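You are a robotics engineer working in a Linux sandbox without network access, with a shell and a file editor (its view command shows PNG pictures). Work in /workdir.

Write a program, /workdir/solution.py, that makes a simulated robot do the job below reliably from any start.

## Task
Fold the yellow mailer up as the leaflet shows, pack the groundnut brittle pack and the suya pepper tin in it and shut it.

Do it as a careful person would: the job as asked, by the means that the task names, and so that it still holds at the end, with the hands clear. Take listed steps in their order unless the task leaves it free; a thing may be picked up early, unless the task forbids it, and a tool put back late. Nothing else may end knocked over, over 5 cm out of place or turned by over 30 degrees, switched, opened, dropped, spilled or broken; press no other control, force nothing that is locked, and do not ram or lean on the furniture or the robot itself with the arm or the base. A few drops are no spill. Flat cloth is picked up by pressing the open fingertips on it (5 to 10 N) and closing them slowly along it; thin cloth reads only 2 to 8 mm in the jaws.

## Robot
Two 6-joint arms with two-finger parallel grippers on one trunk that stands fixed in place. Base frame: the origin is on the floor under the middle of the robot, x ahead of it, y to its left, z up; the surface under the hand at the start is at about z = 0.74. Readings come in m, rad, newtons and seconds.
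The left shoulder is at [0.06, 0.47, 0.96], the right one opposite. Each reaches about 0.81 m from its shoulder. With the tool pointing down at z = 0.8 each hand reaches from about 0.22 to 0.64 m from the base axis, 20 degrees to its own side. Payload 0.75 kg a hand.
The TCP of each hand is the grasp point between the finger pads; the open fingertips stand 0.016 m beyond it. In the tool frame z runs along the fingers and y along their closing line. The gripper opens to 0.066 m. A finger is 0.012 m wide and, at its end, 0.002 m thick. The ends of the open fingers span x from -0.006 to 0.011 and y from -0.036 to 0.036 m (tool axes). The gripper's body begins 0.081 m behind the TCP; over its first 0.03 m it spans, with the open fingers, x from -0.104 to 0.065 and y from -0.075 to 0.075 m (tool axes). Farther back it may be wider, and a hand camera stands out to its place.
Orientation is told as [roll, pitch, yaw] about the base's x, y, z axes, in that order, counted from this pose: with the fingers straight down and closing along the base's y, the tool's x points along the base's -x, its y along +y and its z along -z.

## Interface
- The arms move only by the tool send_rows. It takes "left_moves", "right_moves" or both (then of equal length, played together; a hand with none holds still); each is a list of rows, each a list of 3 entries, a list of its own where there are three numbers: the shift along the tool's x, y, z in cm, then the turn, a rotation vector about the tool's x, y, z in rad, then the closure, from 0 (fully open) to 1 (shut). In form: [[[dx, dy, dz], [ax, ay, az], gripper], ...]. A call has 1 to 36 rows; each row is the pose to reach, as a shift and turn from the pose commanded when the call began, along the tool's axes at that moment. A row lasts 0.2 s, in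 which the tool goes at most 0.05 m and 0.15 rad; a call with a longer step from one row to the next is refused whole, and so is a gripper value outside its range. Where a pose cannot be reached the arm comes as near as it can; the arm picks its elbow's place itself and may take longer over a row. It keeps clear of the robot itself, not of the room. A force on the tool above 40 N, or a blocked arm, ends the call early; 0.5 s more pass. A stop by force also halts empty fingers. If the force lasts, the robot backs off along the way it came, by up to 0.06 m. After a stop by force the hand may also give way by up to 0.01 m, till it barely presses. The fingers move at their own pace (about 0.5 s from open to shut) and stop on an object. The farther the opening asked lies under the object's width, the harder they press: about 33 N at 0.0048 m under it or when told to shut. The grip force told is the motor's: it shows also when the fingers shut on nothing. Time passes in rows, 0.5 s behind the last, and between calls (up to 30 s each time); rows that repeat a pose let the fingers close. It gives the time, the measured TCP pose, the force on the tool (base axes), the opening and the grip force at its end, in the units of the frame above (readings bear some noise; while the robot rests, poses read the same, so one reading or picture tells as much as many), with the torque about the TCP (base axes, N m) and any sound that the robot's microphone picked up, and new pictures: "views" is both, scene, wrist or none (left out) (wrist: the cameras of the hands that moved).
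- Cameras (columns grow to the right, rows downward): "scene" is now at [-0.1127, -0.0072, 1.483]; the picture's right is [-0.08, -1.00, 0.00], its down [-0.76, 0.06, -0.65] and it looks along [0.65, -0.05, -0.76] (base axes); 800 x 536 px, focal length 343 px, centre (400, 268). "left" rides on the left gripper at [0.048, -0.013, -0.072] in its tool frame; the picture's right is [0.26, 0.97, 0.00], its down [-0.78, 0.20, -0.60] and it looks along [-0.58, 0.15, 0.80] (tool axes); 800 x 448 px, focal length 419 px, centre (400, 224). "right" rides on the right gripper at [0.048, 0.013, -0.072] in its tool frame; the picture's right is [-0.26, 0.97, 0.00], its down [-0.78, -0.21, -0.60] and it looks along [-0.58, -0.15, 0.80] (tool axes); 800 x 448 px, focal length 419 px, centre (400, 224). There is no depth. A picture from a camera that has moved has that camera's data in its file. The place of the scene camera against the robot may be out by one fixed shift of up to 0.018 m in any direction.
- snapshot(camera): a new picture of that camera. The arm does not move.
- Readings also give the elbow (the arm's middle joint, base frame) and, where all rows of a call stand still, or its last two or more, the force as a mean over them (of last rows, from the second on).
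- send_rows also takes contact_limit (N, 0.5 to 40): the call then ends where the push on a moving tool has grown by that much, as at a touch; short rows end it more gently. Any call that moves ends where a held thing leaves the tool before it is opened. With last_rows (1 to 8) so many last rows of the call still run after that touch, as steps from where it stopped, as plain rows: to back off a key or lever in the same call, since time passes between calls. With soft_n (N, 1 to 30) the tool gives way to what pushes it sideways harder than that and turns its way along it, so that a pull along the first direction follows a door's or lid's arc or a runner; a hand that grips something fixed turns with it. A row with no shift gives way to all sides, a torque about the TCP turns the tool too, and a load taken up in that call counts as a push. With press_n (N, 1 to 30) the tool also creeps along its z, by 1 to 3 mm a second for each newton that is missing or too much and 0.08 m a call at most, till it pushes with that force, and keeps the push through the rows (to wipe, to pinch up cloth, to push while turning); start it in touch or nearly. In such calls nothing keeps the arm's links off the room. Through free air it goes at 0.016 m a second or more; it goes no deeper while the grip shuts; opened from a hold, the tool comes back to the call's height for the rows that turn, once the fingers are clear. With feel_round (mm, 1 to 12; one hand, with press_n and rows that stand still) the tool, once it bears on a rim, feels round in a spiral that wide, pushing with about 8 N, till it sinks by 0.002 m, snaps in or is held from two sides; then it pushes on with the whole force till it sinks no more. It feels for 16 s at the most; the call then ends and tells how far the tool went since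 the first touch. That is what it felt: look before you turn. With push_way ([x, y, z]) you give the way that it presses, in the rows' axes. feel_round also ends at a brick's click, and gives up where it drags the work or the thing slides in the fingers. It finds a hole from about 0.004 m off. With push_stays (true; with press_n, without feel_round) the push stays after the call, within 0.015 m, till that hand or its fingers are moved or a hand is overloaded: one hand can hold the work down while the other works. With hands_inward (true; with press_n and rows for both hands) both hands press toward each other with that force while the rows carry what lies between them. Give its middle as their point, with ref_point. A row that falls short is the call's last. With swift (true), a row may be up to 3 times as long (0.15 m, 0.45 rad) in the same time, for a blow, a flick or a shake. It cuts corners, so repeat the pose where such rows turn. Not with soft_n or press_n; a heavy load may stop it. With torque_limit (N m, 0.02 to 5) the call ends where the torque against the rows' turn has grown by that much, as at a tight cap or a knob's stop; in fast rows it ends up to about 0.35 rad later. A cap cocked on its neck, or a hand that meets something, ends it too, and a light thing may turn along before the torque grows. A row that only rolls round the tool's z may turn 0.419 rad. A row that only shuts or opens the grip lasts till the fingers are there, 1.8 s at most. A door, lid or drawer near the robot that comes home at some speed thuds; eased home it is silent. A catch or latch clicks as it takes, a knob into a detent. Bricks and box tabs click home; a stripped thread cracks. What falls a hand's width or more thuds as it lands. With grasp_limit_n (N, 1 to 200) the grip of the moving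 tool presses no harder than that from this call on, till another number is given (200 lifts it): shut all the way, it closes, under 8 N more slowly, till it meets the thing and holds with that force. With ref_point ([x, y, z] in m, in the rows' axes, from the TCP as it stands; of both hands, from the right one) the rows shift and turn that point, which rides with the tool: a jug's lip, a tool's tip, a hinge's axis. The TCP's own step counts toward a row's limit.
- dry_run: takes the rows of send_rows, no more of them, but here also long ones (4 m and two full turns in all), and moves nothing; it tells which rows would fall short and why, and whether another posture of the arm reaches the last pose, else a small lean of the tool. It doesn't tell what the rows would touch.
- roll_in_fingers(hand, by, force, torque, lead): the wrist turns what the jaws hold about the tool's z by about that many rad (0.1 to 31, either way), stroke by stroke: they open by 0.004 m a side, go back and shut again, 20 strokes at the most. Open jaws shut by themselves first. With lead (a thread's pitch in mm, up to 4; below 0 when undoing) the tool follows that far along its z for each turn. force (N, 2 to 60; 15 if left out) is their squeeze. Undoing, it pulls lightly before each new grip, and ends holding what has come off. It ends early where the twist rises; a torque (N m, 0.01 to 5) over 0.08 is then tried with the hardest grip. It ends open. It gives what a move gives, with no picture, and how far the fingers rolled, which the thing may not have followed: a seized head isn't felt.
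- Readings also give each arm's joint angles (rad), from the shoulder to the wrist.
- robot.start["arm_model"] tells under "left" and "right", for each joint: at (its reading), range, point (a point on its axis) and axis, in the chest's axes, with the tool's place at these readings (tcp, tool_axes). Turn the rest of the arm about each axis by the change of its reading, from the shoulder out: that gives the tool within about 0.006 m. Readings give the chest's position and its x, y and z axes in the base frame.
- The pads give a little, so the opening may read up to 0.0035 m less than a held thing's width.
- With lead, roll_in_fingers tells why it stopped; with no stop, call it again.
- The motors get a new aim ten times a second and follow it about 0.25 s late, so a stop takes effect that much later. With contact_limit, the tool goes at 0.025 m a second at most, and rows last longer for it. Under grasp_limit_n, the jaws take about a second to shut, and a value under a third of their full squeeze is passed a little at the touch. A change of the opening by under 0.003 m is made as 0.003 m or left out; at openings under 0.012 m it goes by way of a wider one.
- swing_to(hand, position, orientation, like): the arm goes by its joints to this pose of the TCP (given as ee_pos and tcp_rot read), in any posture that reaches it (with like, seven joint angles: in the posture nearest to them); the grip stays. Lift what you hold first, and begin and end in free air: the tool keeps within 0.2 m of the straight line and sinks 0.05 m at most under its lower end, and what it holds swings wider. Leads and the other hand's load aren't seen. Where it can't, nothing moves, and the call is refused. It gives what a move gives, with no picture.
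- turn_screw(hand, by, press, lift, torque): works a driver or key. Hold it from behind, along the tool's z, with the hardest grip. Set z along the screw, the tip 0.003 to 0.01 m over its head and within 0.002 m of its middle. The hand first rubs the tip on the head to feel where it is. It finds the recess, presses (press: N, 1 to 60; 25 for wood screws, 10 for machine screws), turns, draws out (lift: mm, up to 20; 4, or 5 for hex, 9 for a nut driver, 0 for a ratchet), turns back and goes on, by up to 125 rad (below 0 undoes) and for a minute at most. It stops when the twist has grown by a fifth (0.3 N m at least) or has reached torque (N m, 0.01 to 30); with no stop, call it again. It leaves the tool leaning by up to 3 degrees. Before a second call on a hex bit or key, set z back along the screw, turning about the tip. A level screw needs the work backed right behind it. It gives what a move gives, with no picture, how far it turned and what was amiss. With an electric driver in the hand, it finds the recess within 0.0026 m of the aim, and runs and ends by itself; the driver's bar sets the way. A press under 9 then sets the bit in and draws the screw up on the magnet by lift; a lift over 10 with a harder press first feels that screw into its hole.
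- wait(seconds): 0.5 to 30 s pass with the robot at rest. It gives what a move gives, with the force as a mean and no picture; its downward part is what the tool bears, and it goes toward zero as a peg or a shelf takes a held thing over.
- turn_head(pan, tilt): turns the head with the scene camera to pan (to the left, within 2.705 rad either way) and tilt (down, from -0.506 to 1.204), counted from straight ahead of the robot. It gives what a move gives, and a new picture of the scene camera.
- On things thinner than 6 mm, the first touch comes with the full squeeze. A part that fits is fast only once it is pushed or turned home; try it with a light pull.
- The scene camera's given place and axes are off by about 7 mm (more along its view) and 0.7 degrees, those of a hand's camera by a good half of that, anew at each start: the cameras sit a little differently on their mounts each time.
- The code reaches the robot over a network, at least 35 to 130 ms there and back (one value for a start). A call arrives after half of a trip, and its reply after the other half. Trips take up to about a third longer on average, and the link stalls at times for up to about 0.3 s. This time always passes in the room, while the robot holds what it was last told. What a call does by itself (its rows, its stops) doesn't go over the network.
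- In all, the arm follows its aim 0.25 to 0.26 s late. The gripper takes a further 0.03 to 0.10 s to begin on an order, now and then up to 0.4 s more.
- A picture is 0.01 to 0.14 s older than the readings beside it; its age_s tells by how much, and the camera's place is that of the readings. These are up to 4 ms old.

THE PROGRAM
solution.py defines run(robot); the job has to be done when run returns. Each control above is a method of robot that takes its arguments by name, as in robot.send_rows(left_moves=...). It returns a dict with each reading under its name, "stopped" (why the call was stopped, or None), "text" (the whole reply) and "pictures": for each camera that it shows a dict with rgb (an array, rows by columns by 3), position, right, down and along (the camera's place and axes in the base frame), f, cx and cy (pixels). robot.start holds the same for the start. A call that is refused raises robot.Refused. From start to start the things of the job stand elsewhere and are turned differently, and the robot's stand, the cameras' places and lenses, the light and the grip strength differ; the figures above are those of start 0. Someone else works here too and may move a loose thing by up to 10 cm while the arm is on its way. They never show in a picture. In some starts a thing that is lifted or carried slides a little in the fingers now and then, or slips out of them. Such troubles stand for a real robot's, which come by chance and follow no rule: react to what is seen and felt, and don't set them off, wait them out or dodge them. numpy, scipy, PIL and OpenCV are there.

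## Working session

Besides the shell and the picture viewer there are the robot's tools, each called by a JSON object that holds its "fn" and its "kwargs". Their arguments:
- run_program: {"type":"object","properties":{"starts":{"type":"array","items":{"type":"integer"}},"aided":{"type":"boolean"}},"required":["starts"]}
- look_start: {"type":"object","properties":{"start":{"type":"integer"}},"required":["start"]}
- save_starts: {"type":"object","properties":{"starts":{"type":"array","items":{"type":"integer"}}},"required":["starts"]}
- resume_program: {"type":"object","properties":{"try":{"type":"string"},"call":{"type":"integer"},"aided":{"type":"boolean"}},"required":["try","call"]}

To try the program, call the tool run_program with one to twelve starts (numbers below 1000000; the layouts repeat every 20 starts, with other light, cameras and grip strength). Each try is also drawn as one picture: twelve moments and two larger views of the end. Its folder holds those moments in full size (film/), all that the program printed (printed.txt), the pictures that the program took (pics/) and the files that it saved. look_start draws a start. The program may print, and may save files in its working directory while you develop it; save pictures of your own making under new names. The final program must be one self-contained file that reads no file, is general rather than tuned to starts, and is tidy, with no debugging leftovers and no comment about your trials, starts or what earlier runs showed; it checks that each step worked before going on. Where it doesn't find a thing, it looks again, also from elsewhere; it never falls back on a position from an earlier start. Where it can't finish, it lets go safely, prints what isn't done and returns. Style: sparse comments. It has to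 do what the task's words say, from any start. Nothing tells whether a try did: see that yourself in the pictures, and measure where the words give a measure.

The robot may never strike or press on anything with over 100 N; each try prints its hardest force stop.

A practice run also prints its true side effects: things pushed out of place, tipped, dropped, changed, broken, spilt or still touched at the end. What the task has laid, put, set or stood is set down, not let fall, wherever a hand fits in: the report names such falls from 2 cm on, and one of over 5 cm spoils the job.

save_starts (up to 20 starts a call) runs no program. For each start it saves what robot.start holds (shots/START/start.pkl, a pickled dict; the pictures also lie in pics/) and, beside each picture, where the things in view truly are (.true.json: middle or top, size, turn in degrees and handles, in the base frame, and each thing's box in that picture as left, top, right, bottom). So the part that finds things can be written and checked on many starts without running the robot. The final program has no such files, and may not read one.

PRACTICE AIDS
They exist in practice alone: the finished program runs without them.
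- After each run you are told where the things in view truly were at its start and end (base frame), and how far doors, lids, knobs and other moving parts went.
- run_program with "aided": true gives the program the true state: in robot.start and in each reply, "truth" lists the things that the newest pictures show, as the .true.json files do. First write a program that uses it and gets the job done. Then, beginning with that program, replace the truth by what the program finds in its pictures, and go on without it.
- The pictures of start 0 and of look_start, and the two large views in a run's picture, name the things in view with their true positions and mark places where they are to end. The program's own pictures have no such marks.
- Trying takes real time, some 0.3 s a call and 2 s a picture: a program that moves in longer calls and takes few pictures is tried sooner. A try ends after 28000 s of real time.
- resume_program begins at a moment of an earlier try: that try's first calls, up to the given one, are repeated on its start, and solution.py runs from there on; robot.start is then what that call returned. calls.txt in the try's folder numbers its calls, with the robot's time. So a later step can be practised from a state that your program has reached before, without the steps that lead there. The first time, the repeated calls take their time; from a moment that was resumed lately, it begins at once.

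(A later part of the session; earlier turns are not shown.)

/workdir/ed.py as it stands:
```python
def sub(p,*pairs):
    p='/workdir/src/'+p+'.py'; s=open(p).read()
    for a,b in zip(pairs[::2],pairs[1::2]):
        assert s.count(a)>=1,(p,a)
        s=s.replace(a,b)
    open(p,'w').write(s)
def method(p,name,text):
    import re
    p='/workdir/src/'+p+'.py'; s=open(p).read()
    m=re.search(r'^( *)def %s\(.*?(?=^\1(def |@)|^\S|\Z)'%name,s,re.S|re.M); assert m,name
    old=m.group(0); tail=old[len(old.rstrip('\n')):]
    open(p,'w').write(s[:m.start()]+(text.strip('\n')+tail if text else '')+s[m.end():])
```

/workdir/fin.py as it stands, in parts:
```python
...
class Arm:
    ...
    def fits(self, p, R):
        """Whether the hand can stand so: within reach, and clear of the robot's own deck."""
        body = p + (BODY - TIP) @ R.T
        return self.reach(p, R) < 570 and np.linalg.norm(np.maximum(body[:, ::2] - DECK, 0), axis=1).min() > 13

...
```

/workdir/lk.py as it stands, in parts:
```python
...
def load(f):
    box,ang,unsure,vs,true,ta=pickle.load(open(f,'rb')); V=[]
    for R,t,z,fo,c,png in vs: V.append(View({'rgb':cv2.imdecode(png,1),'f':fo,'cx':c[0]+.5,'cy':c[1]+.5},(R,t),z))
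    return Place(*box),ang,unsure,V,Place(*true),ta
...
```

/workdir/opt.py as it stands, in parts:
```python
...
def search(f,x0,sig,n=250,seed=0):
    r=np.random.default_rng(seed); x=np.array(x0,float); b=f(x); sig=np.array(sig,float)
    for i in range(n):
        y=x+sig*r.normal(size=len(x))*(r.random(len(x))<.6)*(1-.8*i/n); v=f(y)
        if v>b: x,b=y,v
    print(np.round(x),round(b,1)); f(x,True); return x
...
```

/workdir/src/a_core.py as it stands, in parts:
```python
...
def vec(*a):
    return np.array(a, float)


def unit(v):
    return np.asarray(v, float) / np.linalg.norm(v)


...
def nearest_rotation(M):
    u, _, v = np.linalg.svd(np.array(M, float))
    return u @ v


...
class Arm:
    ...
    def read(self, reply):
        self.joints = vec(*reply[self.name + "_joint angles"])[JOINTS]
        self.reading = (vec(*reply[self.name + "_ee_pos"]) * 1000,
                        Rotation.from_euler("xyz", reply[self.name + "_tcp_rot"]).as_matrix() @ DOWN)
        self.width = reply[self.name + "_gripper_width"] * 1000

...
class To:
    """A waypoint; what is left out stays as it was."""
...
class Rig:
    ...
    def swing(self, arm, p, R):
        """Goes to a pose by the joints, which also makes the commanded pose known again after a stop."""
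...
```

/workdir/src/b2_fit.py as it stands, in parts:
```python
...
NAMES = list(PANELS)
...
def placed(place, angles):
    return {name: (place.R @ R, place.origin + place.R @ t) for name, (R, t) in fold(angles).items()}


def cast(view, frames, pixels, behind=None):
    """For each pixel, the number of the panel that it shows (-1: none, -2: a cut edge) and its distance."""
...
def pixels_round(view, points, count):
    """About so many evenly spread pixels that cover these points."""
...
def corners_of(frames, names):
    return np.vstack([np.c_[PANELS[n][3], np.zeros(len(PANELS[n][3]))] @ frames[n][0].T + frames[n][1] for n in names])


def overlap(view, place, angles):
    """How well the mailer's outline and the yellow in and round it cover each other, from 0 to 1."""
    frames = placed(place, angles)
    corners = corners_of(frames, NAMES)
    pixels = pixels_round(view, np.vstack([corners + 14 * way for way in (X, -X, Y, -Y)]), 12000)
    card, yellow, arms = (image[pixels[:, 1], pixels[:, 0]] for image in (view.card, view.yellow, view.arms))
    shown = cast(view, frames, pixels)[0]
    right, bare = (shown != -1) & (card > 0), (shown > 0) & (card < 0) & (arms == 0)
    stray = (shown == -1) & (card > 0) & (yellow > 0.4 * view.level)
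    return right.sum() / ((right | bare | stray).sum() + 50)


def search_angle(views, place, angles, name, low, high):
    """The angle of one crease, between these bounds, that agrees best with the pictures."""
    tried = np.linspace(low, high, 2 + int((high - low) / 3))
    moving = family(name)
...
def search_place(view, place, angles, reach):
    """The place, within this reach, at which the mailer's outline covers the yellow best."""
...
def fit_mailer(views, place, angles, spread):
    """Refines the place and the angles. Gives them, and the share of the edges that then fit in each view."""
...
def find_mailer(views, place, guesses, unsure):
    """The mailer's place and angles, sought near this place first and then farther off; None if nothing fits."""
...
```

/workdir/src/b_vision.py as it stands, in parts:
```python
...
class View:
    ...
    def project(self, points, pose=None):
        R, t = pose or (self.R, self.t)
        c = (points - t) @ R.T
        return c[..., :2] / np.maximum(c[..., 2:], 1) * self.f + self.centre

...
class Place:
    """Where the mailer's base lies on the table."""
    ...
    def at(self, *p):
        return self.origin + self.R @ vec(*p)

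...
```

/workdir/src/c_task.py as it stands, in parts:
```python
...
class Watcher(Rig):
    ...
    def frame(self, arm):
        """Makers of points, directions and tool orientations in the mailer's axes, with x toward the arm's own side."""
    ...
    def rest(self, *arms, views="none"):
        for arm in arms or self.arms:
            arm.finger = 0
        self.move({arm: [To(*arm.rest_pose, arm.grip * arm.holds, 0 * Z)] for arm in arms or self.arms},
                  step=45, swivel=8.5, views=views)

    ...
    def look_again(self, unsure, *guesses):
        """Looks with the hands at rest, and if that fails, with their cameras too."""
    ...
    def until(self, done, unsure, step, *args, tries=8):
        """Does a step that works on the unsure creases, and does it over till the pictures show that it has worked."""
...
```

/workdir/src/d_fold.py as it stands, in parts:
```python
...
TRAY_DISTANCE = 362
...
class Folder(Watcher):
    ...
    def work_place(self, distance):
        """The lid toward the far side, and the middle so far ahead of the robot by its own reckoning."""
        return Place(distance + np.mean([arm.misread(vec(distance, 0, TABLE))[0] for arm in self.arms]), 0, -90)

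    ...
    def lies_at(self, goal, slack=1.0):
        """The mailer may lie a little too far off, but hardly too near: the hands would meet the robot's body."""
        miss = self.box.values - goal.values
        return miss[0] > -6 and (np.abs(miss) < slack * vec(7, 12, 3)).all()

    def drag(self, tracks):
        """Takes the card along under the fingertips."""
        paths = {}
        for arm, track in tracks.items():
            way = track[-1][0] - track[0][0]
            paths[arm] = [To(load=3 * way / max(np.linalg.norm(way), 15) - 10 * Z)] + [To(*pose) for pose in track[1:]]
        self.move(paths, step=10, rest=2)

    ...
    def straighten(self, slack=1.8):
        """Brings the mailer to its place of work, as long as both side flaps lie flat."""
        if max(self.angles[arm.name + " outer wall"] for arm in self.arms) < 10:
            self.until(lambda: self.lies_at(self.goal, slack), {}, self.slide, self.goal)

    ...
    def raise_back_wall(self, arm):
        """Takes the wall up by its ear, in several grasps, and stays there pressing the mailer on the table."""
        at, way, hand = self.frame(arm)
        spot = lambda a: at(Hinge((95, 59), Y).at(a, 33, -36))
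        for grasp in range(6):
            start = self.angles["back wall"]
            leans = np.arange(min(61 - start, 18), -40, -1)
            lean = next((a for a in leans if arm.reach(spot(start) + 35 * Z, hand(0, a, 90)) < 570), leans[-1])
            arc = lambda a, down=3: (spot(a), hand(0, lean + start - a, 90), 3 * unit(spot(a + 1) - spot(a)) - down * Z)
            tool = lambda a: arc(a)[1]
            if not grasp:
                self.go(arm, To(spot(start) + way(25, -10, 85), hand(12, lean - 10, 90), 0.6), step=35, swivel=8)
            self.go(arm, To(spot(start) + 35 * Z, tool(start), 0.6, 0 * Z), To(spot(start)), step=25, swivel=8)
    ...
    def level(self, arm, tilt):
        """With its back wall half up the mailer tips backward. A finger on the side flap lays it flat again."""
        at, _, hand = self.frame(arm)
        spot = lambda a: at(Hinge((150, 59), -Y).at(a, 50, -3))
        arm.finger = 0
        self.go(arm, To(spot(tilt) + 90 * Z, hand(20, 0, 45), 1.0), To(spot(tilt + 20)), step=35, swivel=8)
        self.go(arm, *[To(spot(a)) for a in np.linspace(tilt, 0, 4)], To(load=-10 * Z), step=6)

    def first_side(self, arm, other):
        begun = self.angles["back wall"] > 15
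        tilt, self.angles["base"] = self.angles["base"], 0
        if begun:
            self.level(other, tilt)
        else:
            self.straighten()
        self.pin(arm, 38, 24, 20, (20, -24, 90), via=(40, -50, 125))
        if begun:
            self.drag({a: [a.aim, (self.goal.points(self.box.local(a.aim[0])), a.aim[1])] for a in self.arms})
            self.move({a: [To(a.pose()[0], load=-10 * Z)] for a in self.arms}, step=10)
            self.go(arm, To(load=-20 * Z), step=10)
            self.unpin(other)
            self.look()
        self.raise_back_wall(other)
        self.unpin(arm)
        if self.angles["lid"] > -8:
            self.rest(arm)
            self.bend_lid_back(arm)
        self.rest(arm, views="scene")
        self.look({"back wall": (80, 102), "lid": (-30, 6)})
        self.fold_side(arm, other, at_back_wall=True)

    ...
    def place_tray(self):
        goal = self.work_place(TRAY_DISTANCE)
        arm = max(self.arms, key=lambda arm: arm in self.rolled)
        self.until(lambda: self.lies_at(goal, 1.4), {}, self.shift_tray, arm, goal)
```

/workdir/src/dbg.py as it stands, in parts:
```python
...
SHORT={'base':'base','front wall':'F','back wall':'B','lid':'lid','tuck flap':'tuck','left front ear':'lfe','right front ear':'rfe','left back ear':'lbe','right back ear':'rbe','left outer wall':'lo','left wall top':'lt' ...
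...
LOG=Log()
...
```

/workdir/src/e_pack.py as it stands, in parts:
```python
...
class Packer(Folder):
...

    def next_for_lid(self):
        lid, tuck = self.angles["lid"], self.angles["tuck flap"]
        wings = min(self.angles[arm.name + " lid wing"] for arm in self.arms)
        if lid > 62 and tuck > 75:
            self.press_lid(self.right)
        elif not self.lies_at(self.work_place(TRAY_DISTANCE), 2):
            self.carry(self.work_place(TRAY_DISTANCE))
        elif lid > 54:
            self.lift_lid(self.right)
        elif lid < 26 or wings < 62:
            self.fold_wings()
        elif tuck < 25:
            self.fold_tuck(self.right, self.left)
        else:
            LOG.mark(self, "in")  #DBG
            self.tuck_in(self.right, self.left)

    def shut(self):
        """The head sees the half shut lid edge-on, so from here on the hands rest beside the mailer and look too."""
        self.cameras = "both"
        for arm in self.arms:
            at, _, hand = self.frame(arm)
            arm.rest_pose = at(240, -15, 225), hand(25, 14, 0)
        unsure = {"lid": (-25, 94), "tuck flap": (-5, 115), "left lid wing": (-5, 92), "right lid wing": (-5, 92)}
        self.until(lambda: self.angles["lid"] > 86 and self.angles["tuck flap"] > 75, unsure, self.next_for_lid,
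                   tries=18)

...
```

View /workdir/m1.png

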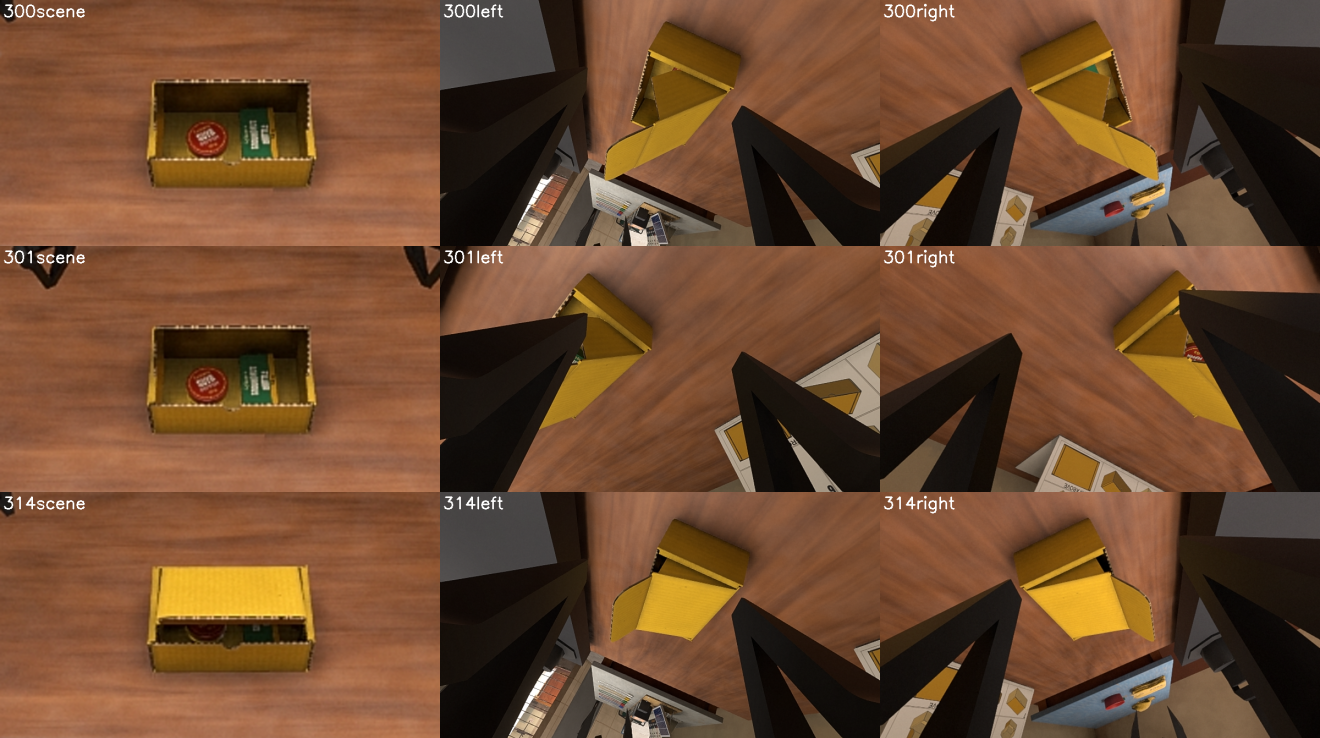

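```bash
cd /workdir && ls *.py | tr '\n' ' '; nproc; ls runs/*/look_*.pkl | wc -l; ls runs/*/look_*.pkl | cut -d/ -f2 | sort | uniq -c | awk '{printf "%s:%s ",$2,$1}'; grep -l look_ *.py
```

```text
b3_old.py build.py cal2.py ce.py core1.py dk.py e1.py e2.py e3.py e4.py ed.py exp.py fin.py final_a.py fing.py g1.py g2.py kin.py lib.py lk.py lk2.py lk3.py mk.py mock.py mont.py o1.py o2.py o3.py opt.py p1.py rect.py sh.py sm.py solution.py st.py stiff.py stiff2.py sweep.py sweep2.py t1.py t2.py t3.py t4.py t5.py tcal.py tfit.py tref.py tz.py wrap.py x.py x1.py x2.py 2
1681
051_start0:4 051_start10:2 051_start4:2 051_start6:4 052_start0:22 052_start12:21 052_start4:19 052_start6:21 054_start0:12 055_start0:25 056_start0:7 057_start0:12 060_start0:1 061_start0:10 062_start0:7 063_start0:4 064_start101:29 064_start102:28 064_start103:25 064_start105:39 064_start107:35 064_start108:31 065_start107:6 066_start107:6 067_start101:30 067_start103:26 067_start105:28 067_start107:25 068_start101:5 069_start101:15 070_start101:13 071_start101:13 075_start101:9 076_start104:41 076_start109:29 076_start111:31 076_start113:29 076_start114:40 076_start115:35 077_start120:34 077_start121:28 077_start122:27 077_start123:29 077_start125:32 077_start126:31 077_start127:35 077_start128:36 077_start130:29 077_start132:27 077_start136:29 077_start137:33 078_start127:11 079_start121:5 080_start121:4 081_start121:6 083_start121:8 084_start121:4 085_start121:7 086_start121:7 087_start121:3 088_start121:6 089_start138:30 089_start139:32 089_start140:31 089_start142:28 089_start143:30 089_start144:30 089_start149:30 089_start151:30 089_start153:38 089_start154:34 089_start158:30 089_start159:35 090_start153:4 093_start200:37 093_start205:42 093_start206:48 fin.py
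final_a.py
lk.py
lk2.py
lk3.py
solution.py
```

```bash
cd /workdir && cat lk.py; echo ------; cat lk3.py; echo -----; cat ed.py; cat runs/07[67]*/log.txt runs/089*/log.txt runs/093*/log.txt | grep -A1 "fold_wings:28" | grep look | cut -c1-250
```

```text
import sys,pickle,glob,mk,time
from multiprocessing import Pool
exec(mk.build())
def load(f):
    box,ang,unsure,vs,true,ta=pickle.load(open(f,'rb')); V=[]
    for R,t,z,fo,c,png in vs: V.append(View({'rgb':cv2.imdecode(png,1),'f':fo,'cx':c[0]+.5,'cy':c[1]+.5},(R,t),z))
    return Place(*box),ang,unsure,V,Place(*true),ta
def one(f):
    box,ang,unsure,V,true,ta=load(f); LOG.fit=''; t=time.process_time()
    if 'tuck flap' in unsure or 'left lid wing' in unsure:
        if '064' in f: ang.update({'back wall':90,'front wall':90})
        unsure={'lid':(-20,94),'tuck flap':(-5,115),'left lid wing':(0,92),'right lid wing':(0,92)}
    r=find_mailer(V,box,[ang],unsure)
    d=np.linalg.norm(r[0].origin-true.origin) if r else 999
    return f[14:17]+f[-8:-4],d,LOG.fit,' '.join('%s=%.0f/%.0f'%(SHORT[k],r[1][k],ta[k]) for k in unsure) if r else '',time.process_time()-t
if __name__=='__main__':
    r=Pool(2).map(one,sorted(glob.glob('runs/%s*/look_*.pkl'%sys.argv[1])))
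    for x in r:
        if x[1]>6 or len(x[2])>16: print(x[0],'%.0f'%x[1],x[2][-60:],x[3],'%.1fs'%x[4])
------
# lk3.py 070_101_235 ... : all views of saved looks, with the true model's edges (green) and the fitted one's (red)
import sys
A=sys.argv[1:]
from lk import *
rows=[]
def draw(v,im,place,ang,col):
    fr=placed(place,ang)
    for n in NAMES:
        R,t=fr[n]; P=np.c_[np.array(PANELS[n][3]),np.full(len(PANELS[n][3]),1.5)]@R.T+t
        if (v.depth(P)>20).all(): cv2.polylines(im,[np.int32(v.project(P)*8)],True,col,1,cv2.LINE_AA,3)
for a in A:
    f=glob.glob('runs/%s*%s/look_%s.pkl'%tuple(a.split('_')))[0]; box,ang,unsure,V,true,ta=load(f); ims=[]
    for k,v in enumerate(V):
        im=v.rgb[:,:,::-1].copy()
        if k==0:
            c=np.int32(v.project(true.at(0,0,60))).ravel(); draw(v,im,true,ta,(0,160,0)); im=cv2.resize(im[c[1]-84:c[1]+84,c[0]-110:c[0]+110],(440,336),interpolation=cv2.INTER_CUBIC)
        else: draw(v,im,true,ta,(0,160,0)); im=cv2.resize(im,(600,336))
        ims.append(im)
    while len(ims)<3: ims.append(np.zeros((336,600,3),np.uint8))
    rows.append(np.hstack(ims))
cv2.imwrite('m1.png',np.vstack(rows))
-----
def sub(p,*pairs):
    p='/workdir/src/'+p+'.py'; s=open(p).read()
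    for a,b in zip(pairs[::2],pairs[1::2]):
        assert s.count(a)>=1,(p,a)
        s=s.replace(a,b)
    open(p,'w').write(s)
def method(p,name,text):
    import re
    p='/workdir/src/'+p+'.py'; s=open(p).read()
    m=re.search(r'^( *)def %s\(.*?(?=^\1(def |@)|^\S|\Z)'%name,s,re.S|re.M); assert m,name
    old=m.group(0); tail=old[len(old.rstrip('\n')):]
    open(p,'w').write(s[:m.start()]+(text.strip('\n')+tail if text else '')+s[m.end():])
```

```bash
cd /workdir && cat > lk4.py <<'E'
# lk4.py [lid|all] prefixes... : refits saved looks, lists the bad ones
import sys
A=sys.argv[1:]
from lk import *
def one(f):
    box,ang,unsure,V,true,ta=load(f); LOG.fit=''; t=time.process_time()
    lid='tuck flap' in unsure
    if A[0]=='lid' and not lid: return
    if lid: unsure=dict(LID_CREASES) if 'LID_CREASES' in globals() else unsure
    r=find_mailer(V,box,[ang],unsure)
    d=np.linalg.norm(r[0].origin-true.origin) if r else 999
    e=max([abs(r[1][k]-ta[k])*(0.3 if 'wing' in k else 1) for k in unsure if not (k.endswith('wing') and ta['lid']>60)]+[0]) if r else 999
    return f[5:8]+'_'+f[14:17]+'_'+f[-7:-4],d,LOG.fit,' '.join('%s=%.0f/%.0f'%(SHORT[k],r[1][k],ta[k]) for k in unsure) if r else '',time.process_time()-t,e
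if __name__=='__main__':
    r=[x for x in Pool(2).map(one,sorted(sum([glob.glob('runs/%s*/look_*.pkl'%p) for p in A[1:]],[]))) if x]
    print(len(r),'looks; mean time %.1f'%np.mean([x[4] for x in r]),'median d %.1f'%np.median([x[1] for x in r]))
    for x in r:
        if x[1]>6 or x[5]>8 or x[2].count('r')>1: print(x[0],'d%.0f'%x[1],x[2][-75:],x[3],'%.1fs'%x[4])
E
time python3 lk4.py lid 076 077 089 093
```

```text
multiprocessing.pool.RemoteTraceback: 
"""
Traceback (most recent call last):
  File "/workdir/lk4.py", line 10, in one
    r=find_mailer(V,box,[ang],unsure)
  File "<string>", line 908, in find_mailer
  File "<string>", line 817, in search_angle
  File "<string>", line 760, in placed
  File "<string>", line 613, in fold
KeyError: 'base'
"""

The above exception was the direct cause of the following exception:

Traceback (most recent call last):
  File "/workdir/lk4.py", line 15, in <module>
    r=[x for x in Pool(2).map(one,sorted(sum([glob.glob('runs/%s*/look_*.pkl'%p) for p in A[1:]],[]))) if x]
                  ~~~~~~~~~~~^^^^^^^^^^^^^^^^^^^^^^^^^^^^^^^^^^^^^^^^^^^^^^^^^^^^^^^^^^^^^^^^^^^^^^^^^
KeyError: 'base'

real	0m31.184s
user	0m51.883s
sys	0m1.581s
```

```bash
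cd /workdir && sed -i "s/    return Place(\*box),ang,unsure,V,Place(\*true),ta/    ang.setdefault('base',0); ta.setdefault('base',0)\n    return Place(*box),ang,unsure,V,Place(*true),ta/" lk.py && time python3 lk4.py lid 076 077 089 093
```

```text
110 looks; mean time 1.0 median d 1.5
076_104_294 d2 r0 q0.80 o0.80 r35 q0.80 o0.80 r130 q0.80 o0.80  lid=34/36 tuck=-3/-1 lw=84/87 rw=86/87 3.6s
076_109_239 d2 r0 q0.84 o0.95  lid=90/92 tuck=80/88 lw=72/89 rw=74/89 0.8s
076_111_216 d2 r0 q0.77 o0.88 r35 q0.75 o0.88 r130 q0.75 o0.88  lid=35/37 tuck=-2/-1 lw=83/87 rw=91/87 3.5s
076_111_239 d1 r0 q0.85 o0.95  lid=91/92 tuck=80/88 lw=71/89 rw=71/89 0.8s
076_114_291 d1 r0 q0.89 o0.96  lid=90/92 tuck=80/88 lw=69/89 rw=71/89 0.9s
077_122_211 d2 r0 q0.77 o0.85 r35 q0.76 o0.85 r130 q0.76 o0.85  lid=34/37 tuck=-4/-1 lw=90/87 rw=84/87 3.7s
077_125_249 d1 r0 q0.79 o0.94  lid=91/92 tuck=80/88 lw=74/89 rw=71/89 0.8s
077_128_240 d1 r0 q0.79 o0.76 r35 q0.79 o0.76 r130 q0.79 o0.76  lid=36/38 tuck=-0/-1 lw=91/88 rw=92/88 3.5s
077_136_235 d2 r0 q0.93 o0.96  lid=91/92 tuck=100/88 lw=68/89 rw=71/89 0.9s
089_138_244 d2 r0 q0.82 o0.94  lid=90/91 tuck=80/88 lw=71/89 rw=74/89 0.9s
089_140_247 d1 r0 q0.87 o0.96  lid=90/92 tuck=80/88 lw=69/89 rw=74/89 0.9s
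089_142_239 d0 r0 q0.82 o0.96  lid=90/92 tuck=80/88 lw=71/89 rw=74/89 0.8s
089_151_230 d2 r0 q0.79 o0.87 r35 q0.79 o0.87 r130 q0.78 o0.87  lid=33/35 tuck=-2/-1 lw=83/87 rw=87/87 3.9s
089_151_249 d1 r0 q0.86 o0.96  lid=90/92 tuck=80/88 lw=71/89 rw=71/89 0.9s
089_153_245 d2 r0 q0.83 o0.83 r35 q0.83 o0.83 r130 q0.83 o0.83  lid=33/35 tuck=-2/-1 lw=88/87 rw=89/87 3.9s
089_158_243 d0 r0 q0.81 o0.95  lid=90/91 tuck=80/88 lw=71/89 rw=74/89 0.8s
093_200_249 d6 r0 q0.75 o0.85 r35 q0.77 o0.85 r130 q0.76 o0.85  lid=44/46 tuck=-4/-1 lw=84/88 rw=83/88 3.8s
093_205_272 d1 r0 q0.80 o0.95  lid=90/91 tuck=80/88 lw=71/89 rw=74/89 0.8s
real	1m11.574s
user	2m13.698s
sys	0m2.684s
```

```bash
cd /workdir && ls runs/093_start200/pics | grep json | awk -F_ '$1>255' | tr '\n' ' ' && cat > t6.py <<'E'
from lk import *
import json
box,ang,unsure,V,true,ta=load('runs/093_start200/look_249.pkl')
print(box.values,true.values,{k:round(v) for k,v in ang.items()},unsure)
for v in V: print(v.t.round(1))
for n in (300,301):
  for k in ('left','right'): print(n,k,json.load(open(f'runs/092_start200/pics/{n}_{k}.json')))
E
python3 t6.py
```

```text
257_right.json 264_scene.json 266_scene.json 275_left.json 275_right.json 275_scene.json 276_left.json 276_right.json 276_scene.json 283_left.json 283_right.json 283_scene.json 284_left.json 284_right.json 284_scene.json 287_left.json 287_right.json 287_scene.json 288_left.json 288_right.json 288_scene.json 299_left.json 299_right.json 299_scene.json [364.05   0.03 -89.86] [371.43   1.41 -88.69] {'base': 0, 'front wall': 90, 'back wall': 90, 'lid': 35, 'tuck flap': 0, 'right front ear': 90, 'right back ear': 90, 'right lid wing': 86, 'right outer wall': 90, 'right wall top': 82, 'right inner wall': 97, 'left front ear': 90, 'left back ear': 90, 'left lid wing': 86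, 'left outer wall': 90, 'left wall top': 82, 'left inner wall': 97} {'lid': (-25, 94), 'tuck flap': (-5, 115), 'left lid wing': (-5, 92), 'right lid wing': (-5, 92)}
[-126.     7.8 1485.4]
[ 349.6  319.4 1024. ]
[ 352.6 -306.3 1025.8]
300 left {'position': [0.3515, 0.3136, 1.033], 'right': [0.9208, 0.2123, -0.327], 'down': [0.3894, -0.4597, 0.7982], 'along': [0.0192, -0.8623, -0.506], 'f': 418.8, 'cx': 400.0, 'cy': 224.0, 'age_s': 0.044}
300 right {'position': [0.3513, -0.3205, 1.0259], 'right': [-0.9245, 0.2114, 0.3174], 'down': [0.3812, 0.4887, 0.7848], 'along': [0.0108, 0.8464, -0.5324], 'f': 418.8, 'cx': 400.0, 'cy': 224.0, 'age_s': 0.036}
301 left {'position': [0.3212, 0.2305, 1.0811], 'right': [0.7305, 0.6828, -0.0069], 'down': [0.5465, -0.5786, 0.6054], 'along': [0.4094, -0.446, -0.7959], 'f': 418.8, 'cx': 400.0, 'cy': 224.0, 'age_s': 0.025}
301 right {'position': [0.3233, -0.2374, 1.0789], 'right': [-0.7273, 0.6858, -0.0282], 'down': [0.542, 0.599, 0.5895], 'along': [0.4212, 0.4133, -0.8073], 'f': 418.8, 'cx': 400.0, 'cy': 224.0, 'age_s': 0.05}
```

```bash
cd /workdir && cat > t6.py <<'E'
from lk import *
import json,os
box,ang,unsure,V,true,ta=load('runs/093_start200/look_249.pkl')
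def P(j): return nearest_rotation([j['right'],j['down'],j['along']]),vec(*j['position'])*1000
vs=[]
for v,k in zip(V,('scene','left','right')):
    R0,t0=P(json.load(open(f'runs/093_start200/pics/275_{k}.json'))); R1,t1=P(json.load(open(f'runs/092_start200/pics/300_{k}.json')))
    im=cv2.imread(f'runs/092_start200/pics/300_{k}.png')[:,:,::-1].copy()
    vs.append((v.R@R0.T@R1,v.t+t1-t0,v.zoom,v.f,v.centre,cv2.imencode('.png',im)[1]))
os.makedirs('runs/092_start200',exist_ok=True)
pickle.dump((box.values,ang,unsure,vs,true.values,ta),open('runs/092_start200/look_272.pkl','wb'))
box,ang,unsure,V,true,ta=load('runs/092_start200/look_272.pkl'); LOG.fit=''
print(find_mailer(V,box,[ang],unsure),LOG.fit)
p,a,e=fit_mailer(V,true,ta,dict.fromkeys(unsure,8)); print(p.values,[round(a[k]) for k in unsure],np.round(e,2),[round(overlap(v,p,a),2) for v in V])
v=V[0]; c=np.int32(v.project(true.at(0,0,60))).ravel(); cut=lambda im:cv2.resize(im[c[1]-60:c[1]+60,c[0]-80:c[0]+80],None,fx=4,fy=4,interpolation=cv2.INTER_NEAREST)
g=lambda x:np.repeat(np.uint8(np.clip(x,0,255))[...,None],3,2)
cv2.imwrite('m1.png',np.hstack([cut(np.uint8(np.clip(v.rgb[:,:,::-1]*1.6,0,255))),cut(g(v.card*127+128))]))
E
python3 t6.py
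```

```text
None r0 q0.65 o0.68 r35 q0.65 o0.68 r130 q0.65 o0.68 
[370.74   6.34 -89.68] [36, -3, 87, 87] [0.54 0.81 0.87] [np.float64(0.82), np.float64(0.96), np.float64(0.94)]
```

View /workdir/m1.png

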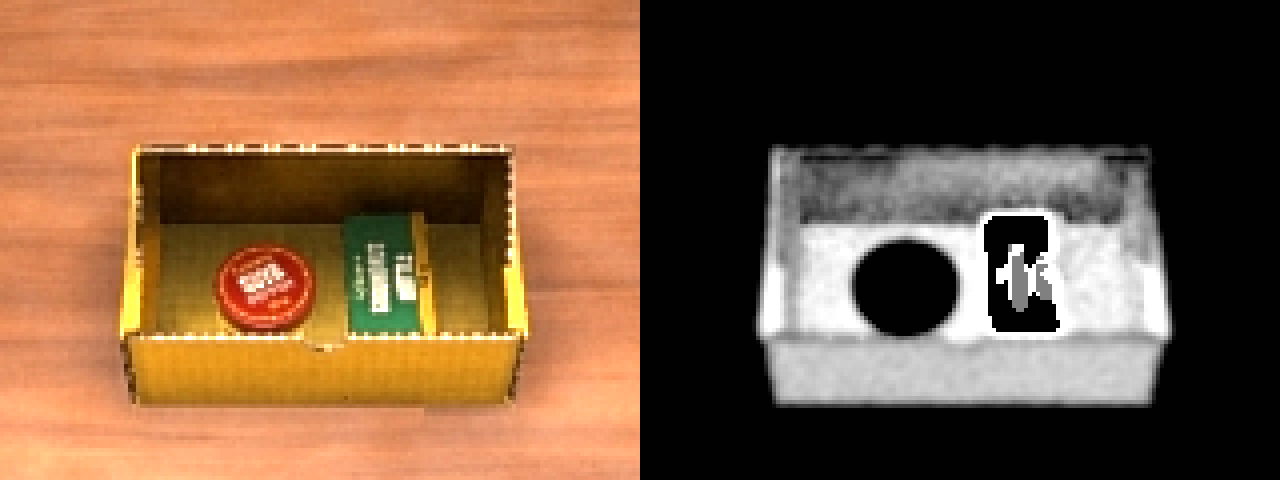

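```bash
cd /workdir && python3 - <<'E'
import glob,re,numpy as np
for R in sorted(glob.glob('runs/07[67]*')+glob.glob('runs/089*')+glob.glob('runs/093*')):
    L=open(R+'/log.txt').read().split('\n'); o=R[5:8]+'_'+R[14:]+' '; goal=None; last=None
    for i,l in enumerate(L):
        if l.startswith('goal'): goal=np.array([float(x) for x in l[6:-1].split()])
        m=re.search(r'look\d.*\((-?\d+) (-?\d+) (-?\d+)\) d',l)
        if m:
            p=np.array([float(x) for x in m.groups()])
            if last=='drag' and goal is not None: o+='>(%d %d %d) '%tuple(p-goal); last=None
        if ' drag:6' in l and goal is not None: last='drag'; F=re.findall(r'F\((\S+) (\S+) (\S+)\)',l); o+='[%s %s]'%(F[0][2],F[1][2])
        if l.startswith('== checkpoint 3'): o+='|'
    print(o[:230])
E
```

```text
076_104 |
076_109 |
076_111 |
076_113 |
076_114 |
076_115 |
077_120 |
077_121 |
077_122 |
077_123 |
077_125 |
077_126 |
077_127 |
077_128 |
077_130 |
077_132 |
077_136 |
077_137 |
089_138 [4 16]>(2 6 -1) |[3 3]>(0 -2 -1) 
089_139 [4 12]>(5 -2 1) |[3 3]>(0 0 0) 
089_140 [9 5]>(8 -69 27) [1 3]>(1 -2 0) |[2 4]>(0 1 0) 
089_142 [11 12]>(-4 -3 3) |
089_143 [13 11]>(0 -4 -1) |
089_144 [15 13]>(4 1 1) |[4 5]>(0 2 0) 
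089_149 [8 3]>(4 -6 -1) |[2 15]>(2 0 1) 
089_151 [11 4]>(1 0 1) |[2 5]>(-1 -1 0) 
089_153 [4 11]>(1 -3 0) |[5 3]>(-3 1 -1) [4 3]>(3 1 0) 
089_154 [3 14]>(9 -1 0) [3 3]>(2 -2 0) |[3 4]>(1 -1 0) 
089_158 [5 12]>(3 7 0) |[4 2]>(1 1 0) 
089_159 [3 8]>(2 -7 0) |[5 2]>(0 -4 0) 
093_200 [9 2]>(9 -69 27) [0 5]>(-1 -2 -1) |
093_205 [1 11]>(23 -12 -11) [3 15]>(13 -1 -5) [4 10]>(11 -1 -4) [3 9]>(10 -2 -4) [3 13]>(9 -1 -3) [3 12]>(9 -3 -3) [4 11]>(8 -3 -2) [3 10]>(3 -2 0) |
093_206 [13 13]>(0 3 1) |[2 3]>(0 0 0) [8 19]>(-1 -1 -1) [8 19]>(-1 1 -1) [16 16]>(0 1 -1) 
```

```bash
cd /workdir && cat > e1.py <<'E'
from ed import *
method('b2_fit','find_mailer','''
def find_mailer(views, place, guesses, unsure):
    """The mailer's place and angles, sought near this place first and then farther off; None if nothing fits."""
    best = (-np.inf, None)
    for reach, angles in product((0, 35, 130), guesses):
        found, angles = place, dict(angles)
        for attempt in range(1 + bool(unsure) + bool(reach)):
            if reach and attempt < 2:
                found = search_place(views[0], found, angles, 35 if attempt else reach)
            for name, bounds in unsure.items():
                angles[name] = search_angle(views, found, angles, name, *bounds)
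            found, fitted, edges = fit_mailer(views, found, angles, dict.fromkeys(unsure, 8))
            angles.update({name: fitted[name] for name in unsure})
        areas = np.array([overlap(view, found, angles) for view in views])
        score, votes = np.mean(edges + 3 * areas), vec(2, 1, 1)[:len(views)]
        LOG.fit = getattr(LOG, 'fit', '') + 'r%d q%.2f o%.2f ' % (reach, edges[0], areas[0])  #DBG
        if votes @ ((areas > 0.74) & (edges + areas > 1.25)) > 1 and score > best[0] + 0.04:
            best = score, (found, angles)
            if votes @ ((areas > 0.85) & (edges + areas > 1.68)) > 1:
                break
    return best[1]
''')
E
python3 e1.py; (time python3 lk4.py all 076 077 089 092 093) 2>&1 | cut -c1-200 | grep -v "tuck=80/88\|tuck=100/88" > lk4.out; cat lk4.out | head -80
```

```text
1081 looks; mean time 0.2 median d 1.1
076_104_080 d4 r0 q0.62 o0.63 r35 q0.92 o0.92  F=64/62 rfe=7/5 lfe=4/0 0.6s
076_104_081 d6 r0 q0.84 o0.90   0.0s
076_104_218 d2 r0 q0.88 o0.92  lo=43/90 lt=10/7 0.2s
076_104_295 d2 r0 q0.79 o0.79 r35 q0.79 o0.79 r130 q0.79 o0.79   0.6s
076_109_144 d3 r0 q0.94 o0.93  lo=44/90 lt=10/6 0.2s
076_111_144 d1 r0 q0.90 o0.97  ro=44/90 rt=8/8 0.2s
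076_113_139 d1 r0 q0.93 o0.92  lo=43/90 lt=10/6 0.2s
076_114_170 d1 r0 q0.94 o0.91  lo=43/90 lt=12/7 0.2s
076_115_115 d1 r0 q0.78 o0.90  B=41/22 0.1s
076_115_131 d2 r0 q0.92 o0.88  ro=43/90 rt=7/4 0.2s
076_115_172 d1 r0 q0.76 o0.89 r35 q0.77 o0.89 r130 q0.77 o0.89   0.4s
076_115_204 d1 r0 q0.78 o0.89 r35 q0.78 o0.89 r130 q0.78 o0.89   0.4s
076_115_225 d2 r0 q0.76 o0.88 r35 q0.78 o0.89 r130 q0.78 o0.89   0.5s
077_120_153 d1 r0 q0.92 o0.93  lo=41/90 lt=15/7 0.2s
077_121_143 d2 r0 q0.91 o0.91  ro=43/90 rt=9/7 0.2s
077_122_139 d0 r0 q0.93 o0.91  lo=44/90 lt=9/7 0.2s
077_122_211 d2 r0 q0.77 o0.85 r35 q0.76 o0.85 r130 q0.76 o0.85  lid=34/37 tuck=-4/-1 lw=90/87 rw=84/87 3.4s
077_122_212 d0 r0 q0.80 o0.85 r35 q0.80 o0.85 r130 q0.80 o0.85   0.6s
077_123_144 d3 r0 q0.91 o0.93  lo=43/90 lt=11/7 0.2s
077_125_158 d2 r0 q0.92 o0.93  ro=43/90 rt=10/7 0.2s
077_126_144 d2 r0 q0.92 o0.90  lo=42/90 lt=14/8 0.2s
077_127_170 d2 r0 q0.92 o0.91  lo=44/90 lt=9/7 0.2s
077_128_164 d2 r0 q0.91 o0.95  ro=44/90 rt=9/8 0.2s
077_130_144 d2 r0 q0.93 o0.89  lo=44/90 lt=10/8 0.2s
077_132_139 d1 r0 q0.92 o0.94  lo=43/90 lt=9/7 0.2s
077_136_144 d2 r0 q0.92 o0.92  lo=43/90 lt=10/7 0.2s
077_137_165 d1 r0 q0.92 o0.91  ro=44/90 rt=9/7 0.2s
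089_138_153 d2 r0 q0.91 o0.95  ro=43/90 rt=12/7 0.2s
089_139_153 d2 r0 q0.89 o0.94  ro=43/90 rt=10/6 0.2s
089_140_156 d1 r0 q0.93 o0.94  ro=43/90 rt=11/8 0.3s
089_142_113 d1 r0 q0.95 o0.91  lfe=93/92 lbe=108/90 F=86/88 0.2s
089_142_148 d1 r0 q0.92 o0.90  lo=44/90 lt=7/7 0.2s
089_143_148 d3 r0 q0.92 o0.92  ro=43/90 rt=10/7 0.2s
089_144_145 d1 r0 q0.91 o0.93  ro=43/90 rt=11/8 0.3s
089_149_109 d2 r0 q0.96 o0.97  rfe=93/93 rbe=108/91 F=88/88 0.2s
089_149_167 d2 r0 q0.91 o0.93  lo=43/90 lt=12/7 0.2s
089_151_158 d1 r0 q0.92 o0.98  ro=42/90 rt=12/6 0.3s
089_153_071 d5 r0 q0.57 o0.64 r35 q0.88 o0.91  F=61/60 rfe=5/6 lfe=3/0 0.7s
089_153_072 d6 r0 q0.80 o0.89   0.0s
089_153_088 d1 r0 q0.59 o0.65 r35 q0.89 o0.91  F=66/62 rfe=7/6 lfe=3/0 0.7s
089_153_173 d1 r0 q0.92 o0.91  lo=43/90 lt=11/6 0.3s
089_153_245 d2 r0 q0.83 o0.83 r35 q0.83 o0.83 r130 q0.83 o0.83  lid=33/35 tuck=-2/-1 lw=88/87 rw=89/87 3.8s
089_153_246 d2 r0 q0.81 o0.83 r35 q0.81 o0.83 r130 q0.81 o0.83   0.6s
089_154_174 d1 r0 q0.92 o0.90  lo=43/90 lt=13/8 0.2s
089_158_145 d2 r0 q0.91 o0.95  ro=44/90 rt=8/6 0.3s
089_159_176 d2 r0 q0.92 o0.93  lo=44/90 lt=9/8 0.2s
092_200_272 d6 r0 q0.65 o0.68 r35 q0.65 o0.68 r130 q0.65 o0.68  lid=35/46 tuck=-2/-1 lw=83/88 rw=89/88 3.8s
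093_200_059 d0 r0 q0.91 o0.97  rfe=-1/17 0.1s
093_200_064 d0 r0 q0.92 o0.97  rfe=-1/19 0.1s
093_200_069 d0 r0 q0.93 o0.97  rfe=-1/19 0.1s
093_200_117 d1 r0 q0.91 o0.97  rfe=91/91 rbe=111/90 F=88/87 0.2s
093_200_170 d2 r0 q0.91 o0.93  lo=42/90 lt=13/8 0.2s
093_205_139 d1 r0 q0.94 o0.97  lfe=91/92 lbe=117/88 F=87/87 0.2s
093_205_174 d3 r0 q0.91 o0.91  lo=44/90 lt=9/7 0.2s

real	1m55.329s
user	3m43.112s
sys	0m3.387s
```

```bash
cd /workdir && cat > t7.py <<'E'
from lk import *
for a in '092_200_272 093_200_249 076_104_294 076_104_295 077_128_240 089_153_246 077_122_212 076_115_204 076_111_216 089_151_230 093_205_139 089_149_109'.split():
    f=glob.glob('runs/%s*%s/look_%s.pkl'%tuple(a.split('_')))[0]; box,ang,unsure,V,true,ta=load(f); v=V[0]
    r=find_mailer(V,box,[ang],unsure); fr=placed(*r); c=corners_of(fr,NAMES)
    px=pixels_round(v,np.vstack([c+14*w for w in (X,-X,Y,-Y)]),12000); sh=cast(v,fr,px)[0]
    g=(v.soft[...,1]/v.level)[px[:,1],px[:,0]]; card=v.card[px[:,1],px[:,0]]
    b=(sh>0)&(card<0)
    print(a,'level %.0f'%v.level,'bare n',b.sum(),'of',(sh!=-1).sum(),np.percentile(g[b],[10,30,50,70,90]).round(2),'table',np.percentile(g[sh==-1],[2,10,50,90]).round(2),{NAMES[k][:9]:int(n) for k,n in enumerate(np.bincount(sh[b])) if n>40})
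E
python3 t7.py; python3 lk3.py 093_200_064
```

```text
092_200_272 level 53 bare n 1780 of 7222 [0.27 0.4  1.33 1.72 1.88] table [1.29 1.43 1.66 1.87] {'back wall': 841, 'lid': 352, 'tuck flap': 363, 'right lid': 62, 'left lid ': 58}
093_200_249 level 60 bare n 659 of 6357 [0.06 0.11 0.19 0.82 1.31] table [1.12 1.26 1.48 1.67] {'front wal': 62, 'back wall': 445, 'lid': 41, 'left wall': 45}
076_104_294 level 43 bare n 682 of 4353 [0.56 0.73 1.02 1.86 2.16] table [1.45 1.6  1.82 2.01] {'back wall': 89, 'lid': 251, 'tuck flap': 245, 'left lid ': 47}
076_104_295 level 41 bare n 702 of 4359 [0.63 0.78 1.11 1.72 2.25] table [1.26 1.45 1.86 2.12] {'back wall': 91, 'lid': 248, 'tuck flap': 256, 'right lid': 45}
077_128_240 level 45 bare n 690 of 3847 [0.35 0.64 1.41 2.42 2.68] table [1.97 2.09 2.42 2.72] {'back wall': 252, 'lid': 173, 'tuck flap': 114, 'right lid': 63}
089_153_246 level 60 bare n 933 of 7065 [0.81 1.35 1.62 1.93 2.08] table [1.25 1.41 1.85 2.15] {'lid': 281, 'tuck flap': 520, 'left lid ': 60}
077_122_212 level 59 bare n 528 of 4775 [1.42 1.5  1.54 1.57 1.81] table [1.1  1.2  1.44 1.61] {'lid': 149, 'tuck flap': 352}
076_115_204 level 76 bare n 38 of 6252 [0.63 0.65 0.69 0.73 0.84] table [0.27 0.5  0.74 1.17] {}
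076_111_216 level 52 bare n 408 of 4976 [1.24 1.75 1.88 1.95 2.19] table [1.46 1.6  1.82 2.  ] {'lid': 119, 'tuck flap': 252}
089_151_230 level 54 bare n 736 of 7436 [1.16 1.68 1.74 1.78 1.96] table [1.3  1.42 1.67 1.85] {'lid': 257, 'tuck flap': 446}
093_205_139 level 89 bare n 19 of 5678 [0.58 0.6  0.62 0.63 0.66] table [0.55 0.62 0.71 0.79] {}
089_149_109 level 107 bare n 2 of 5760 [0.67 0.75 0.82 0.9  0.97] table [0.58 0.63 0.71 0.8 ] {}
```

View /workdir/m1.png

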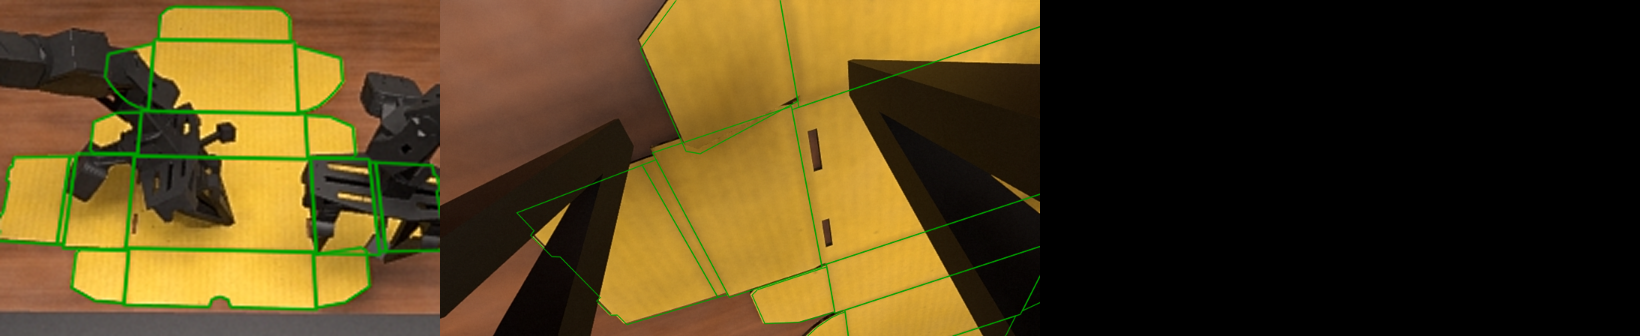

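```bash
cd /workdir && cat > e1.py <<'E'
from ed import *
method('b2_fit','overlap','''
def overlap(view, place, angles):
    """How well the mailer's outline and the yellow cover each other, from 0 to 1, but for deep shade and edge-on card."""
    frames = placed(place, angles)
    corners = corners_of(frames, NAMES)
    pixels = pixels_round(view, np.vstack([corners + 14 * way for way in (X, -X, Y, -Y)]), 12000)
    card, yellow, arms, shade = (image[pixels[:, 1], pixels[:, 0]]
                                 for image in (view.card, view.yellow, view.arms, view.shade))
    shown = cast(view, frames, pixels)[0]
    facing = np.array([abs(R[:, 2] @ unit(view.t - place.origin)) > 0.2 for R, _ in frames.values()])
    plain = facing[shown] & (arms == 0) & (shade > np.median(view.shade) - 0.6)
    right, bare = (shown != -1) & (card > 0), (shown > 0) & (card < 0) & plain
    stray = (shown == -1) & (card > 0) & (yellow > 0.4 * view.level)
    return right.sum() / ((right | bare | stray).sum() + 50)
''')
sub('b2_fit',"How well the mailer's outline and the yellow cover each other, from 0 to 1, but for deep shade and edge-on card.","How well outline and yellow cover each other, from 0 to 1. Deep shade and card seen edge-on don't count.")
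E
python3 e1.py; (time python3 lk4.py all 076 077 089 092 093) 2>&1 | cut -c1-200 | grep -v "tuck=80/88\|tuck=100/88\|o=4[0-9]/90" > lk4.out; cat lk4.out | head -80
```

```text
1081 looks; mean time 0.2 median d 1.1
076_104_080 d4 r0 q0.62 o0.64 r35 q0.92 o0.93  F=64/62 rfe=7/5 lfe=4/0 0.6s
076_104_081 d6 r0 q0.84 o0.91   0.0s
076_115_115 d1 r0 q0.78 o0.90  B=41/22 0.1s
076_115_172 d1 r0 q0.76 o0.89 r35 q0.77 o0.89 r130 q0.77 o0.89   0.4s
076_115_204 d1 r0 q0.78 o0.89 r35 q0.78 o0.89 r130 q0.78 o0.89   0.4s
089_142_113 d1 r0 q0.95 o0.91  lfe=93/92 lbe=108/90 F=86/88 0.2s
089_149_109 d2 r0 q0.96 o0.97  rfe=93/93 rbe=108/91 F=88/88 0.2s
089_153_071 d5 r0 q0.57 o0.65 r35 q0.88 o0.91  F=61/60 rfe=5/6 lfe=3/0 0.6s
089_153_072 d6 r0 q0.80 o0.90   0.0s
089_153_088 d1 r0 q0.59 o0.69 r35 q0.89 o0.93  F=66/62 rfe=7/6 lfe=3/0 0.6s
092_200_272 d6 r0 q0.65 o0.92  lid=35/46 tuck=-2/-1 lw=83/88 rw=89/88 0.8s
093_200_059 d0 r0 q0.91 o0.98  rfe=-1/17 0.1s
093_200_064 d0 r0 q0.92 o0.98  rfe=-1/19 0.1s
093_200_069 d0 r0 q0.93 o0.98  rfe=-1/19 0.1s
093_200_117 d1 r0 q0.91 o0.97  rfe=91/91 rbe=111/90 F=88/87 0.2s
093_205_139 d1 r0 q0.94 o0.97  lfe=91/92 lbe=117/88 F=87/87 0.2s

real	1m47.088s
user	3m21.929s
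sys	0m3.492s
```

```bash
cd /workdir && cat > e1.py <<'E'
from ed import *
sub('e_pack','    def next_for_lid(self):','    def next_for_lid(self, unsure):',
'''        elif tuck < 25:
''','''        elif tuck < 25:
            unsure["tuck flap"] = -60, 115
''',
'''"tuck flap": (-5, 115), "left''','''"tuck flap": (-60, 15), "left''',
'''unsure, self.next_for_lid,
                   tries=18)''','''unsure,
                   self.next_for_lid, unsure, tries=18)''')
sub('d_fold',
'''            paths[arm] = [To(load=3 * way / max(np.linalg.norm(way), 15) - 10 * Z)]''','''            paths[arm] = [To(load=4 * way / max(np.linalg.norm(way), 15) - 15 * Z)]''',
'''        return miss[0] > -6 and (np.abs(miss) < slack * vec(7, 12, 3)).all()
''','''        return miss[0] > -max(6, 3 * slack) and (np.abs(miss) < slack * vec(7, 12, 3)).all()

    def bring_to(self, goal, slack, step):
        """Steps the mailer to the goal. If it will not lie there exactly, near it is good enough."""
        try:
            self.until(lambda: self.lies_at(goal, slack), {}, step, goal, tries=6)
        except Failed:
            if not self.lies_at(goal, 3):
                raise
''',
'''self.until(lambda: self.lies_at(self.goal, slack), {}, self.slide, self.goal)''','''self.bring_to(self.goal, slack, self.slide)''',
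'''        goal = self.work_place(TRAY_DISTANCE)
        arm = max(self.arms, key=lambda arm: arm in self.rolled)
        self.until(lambda: self.lies_at(goal, 1.4), {}, self.shift_tray, arm, goal)''',
'''        arm = max(self.arms, key=lambda arm: arm in self.rolled)
        self.bring_to(self.work_place(TRAY_DISTANCE), 1.4, partial(self.shift_tray, arm))''',
'for grasp in range(6):','for grasp in range(4):',
'''        if begun:
            self.level(other, tilt)
''','''        if self.angles["back wall"] > 35:
            self.goal = self.work_place(TRAY_DISTANCE)
        if begun:
            self.level(other, tilt)
''')
E
python3 e1.py; sed -i "s/    if lid: unsure=.*/    if lid: unsure=dict(unsure,**{'tuck flap':(-60,115)})/" lk4.py; python3 lk4.py lid 076 077 089 092 093 | cut -c1-200 | grep -v "tuck=80/88\|tuck=100/88"
cat > x.py <<'E'
def experiment(job):
    for arm in job.arms:
        arm.read(job.reply); arm.finger=0; arm.grip=1.0 if arm.width<5 else 0.0
        job.swing(arm,*arm.rest_pose)
    job.box=Place(368,3,-90)
    job.angles.update({"lid": 91, "tuck flap": 89, "left lid wing": 89, "right lid wing": 89})
    job.cameras = "both"
    for arm in job.arms:
        at, _, hand = job.frame(arm)
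        arm.rest_pose = at(240, -15, 225), hand(25, 14, 0)
    unsure = {"lid": (-25, 94), "tuck flap": (-60, 115), "left lid wing": (-5, 92), "right lid wing": (-5, 92)}
    job.rest(views="both"); job.look_again(unsure)
    job.until(lambda: job.angles["lid"] > 86 and job.angles["tuck flap"] > 75, unsure, job.next_for_lid, unsure, tries=12)
E
python3 mk.py exp 8 093_start200 x.py
```

```text
111 looks; mean time 0.9 median d 1.5
076_111_239 d1 r0 q0.85 o0.95  lid=91/92 tuck=79/88 lw=71/89 rw=71/89 0.8s
077_122_230 d1 r0 q0.89 o0.97  lid=88/91 tuck=106/88 lw=74/89 rw=68/89 0.8s
077_125_249 d1 r0 q0.82 o0.94  lid=91/92 tuck=79/88 lw=74/89 rw=71/89 0.9s
089_158_243 d0 r0 q0.80 o0.95  lid=90/91 tuck=79/88 lw=71/89 rw=74/89 0.9s
092_200_272 d6 r0 q0.66 o0.92  lid=35/46 tuck=-3/-1 lw=83/88 rw=89/88 0.9s
093_205_272 d1 r0 q0.80 o0.95  lid=90/91 tuck=79/88 lw=71/89 rw=74/89 0.9s
runs/093_start200 ['== checkpoint 8 call 240 t 620.4 clicks 4\n']
2033 lines
```

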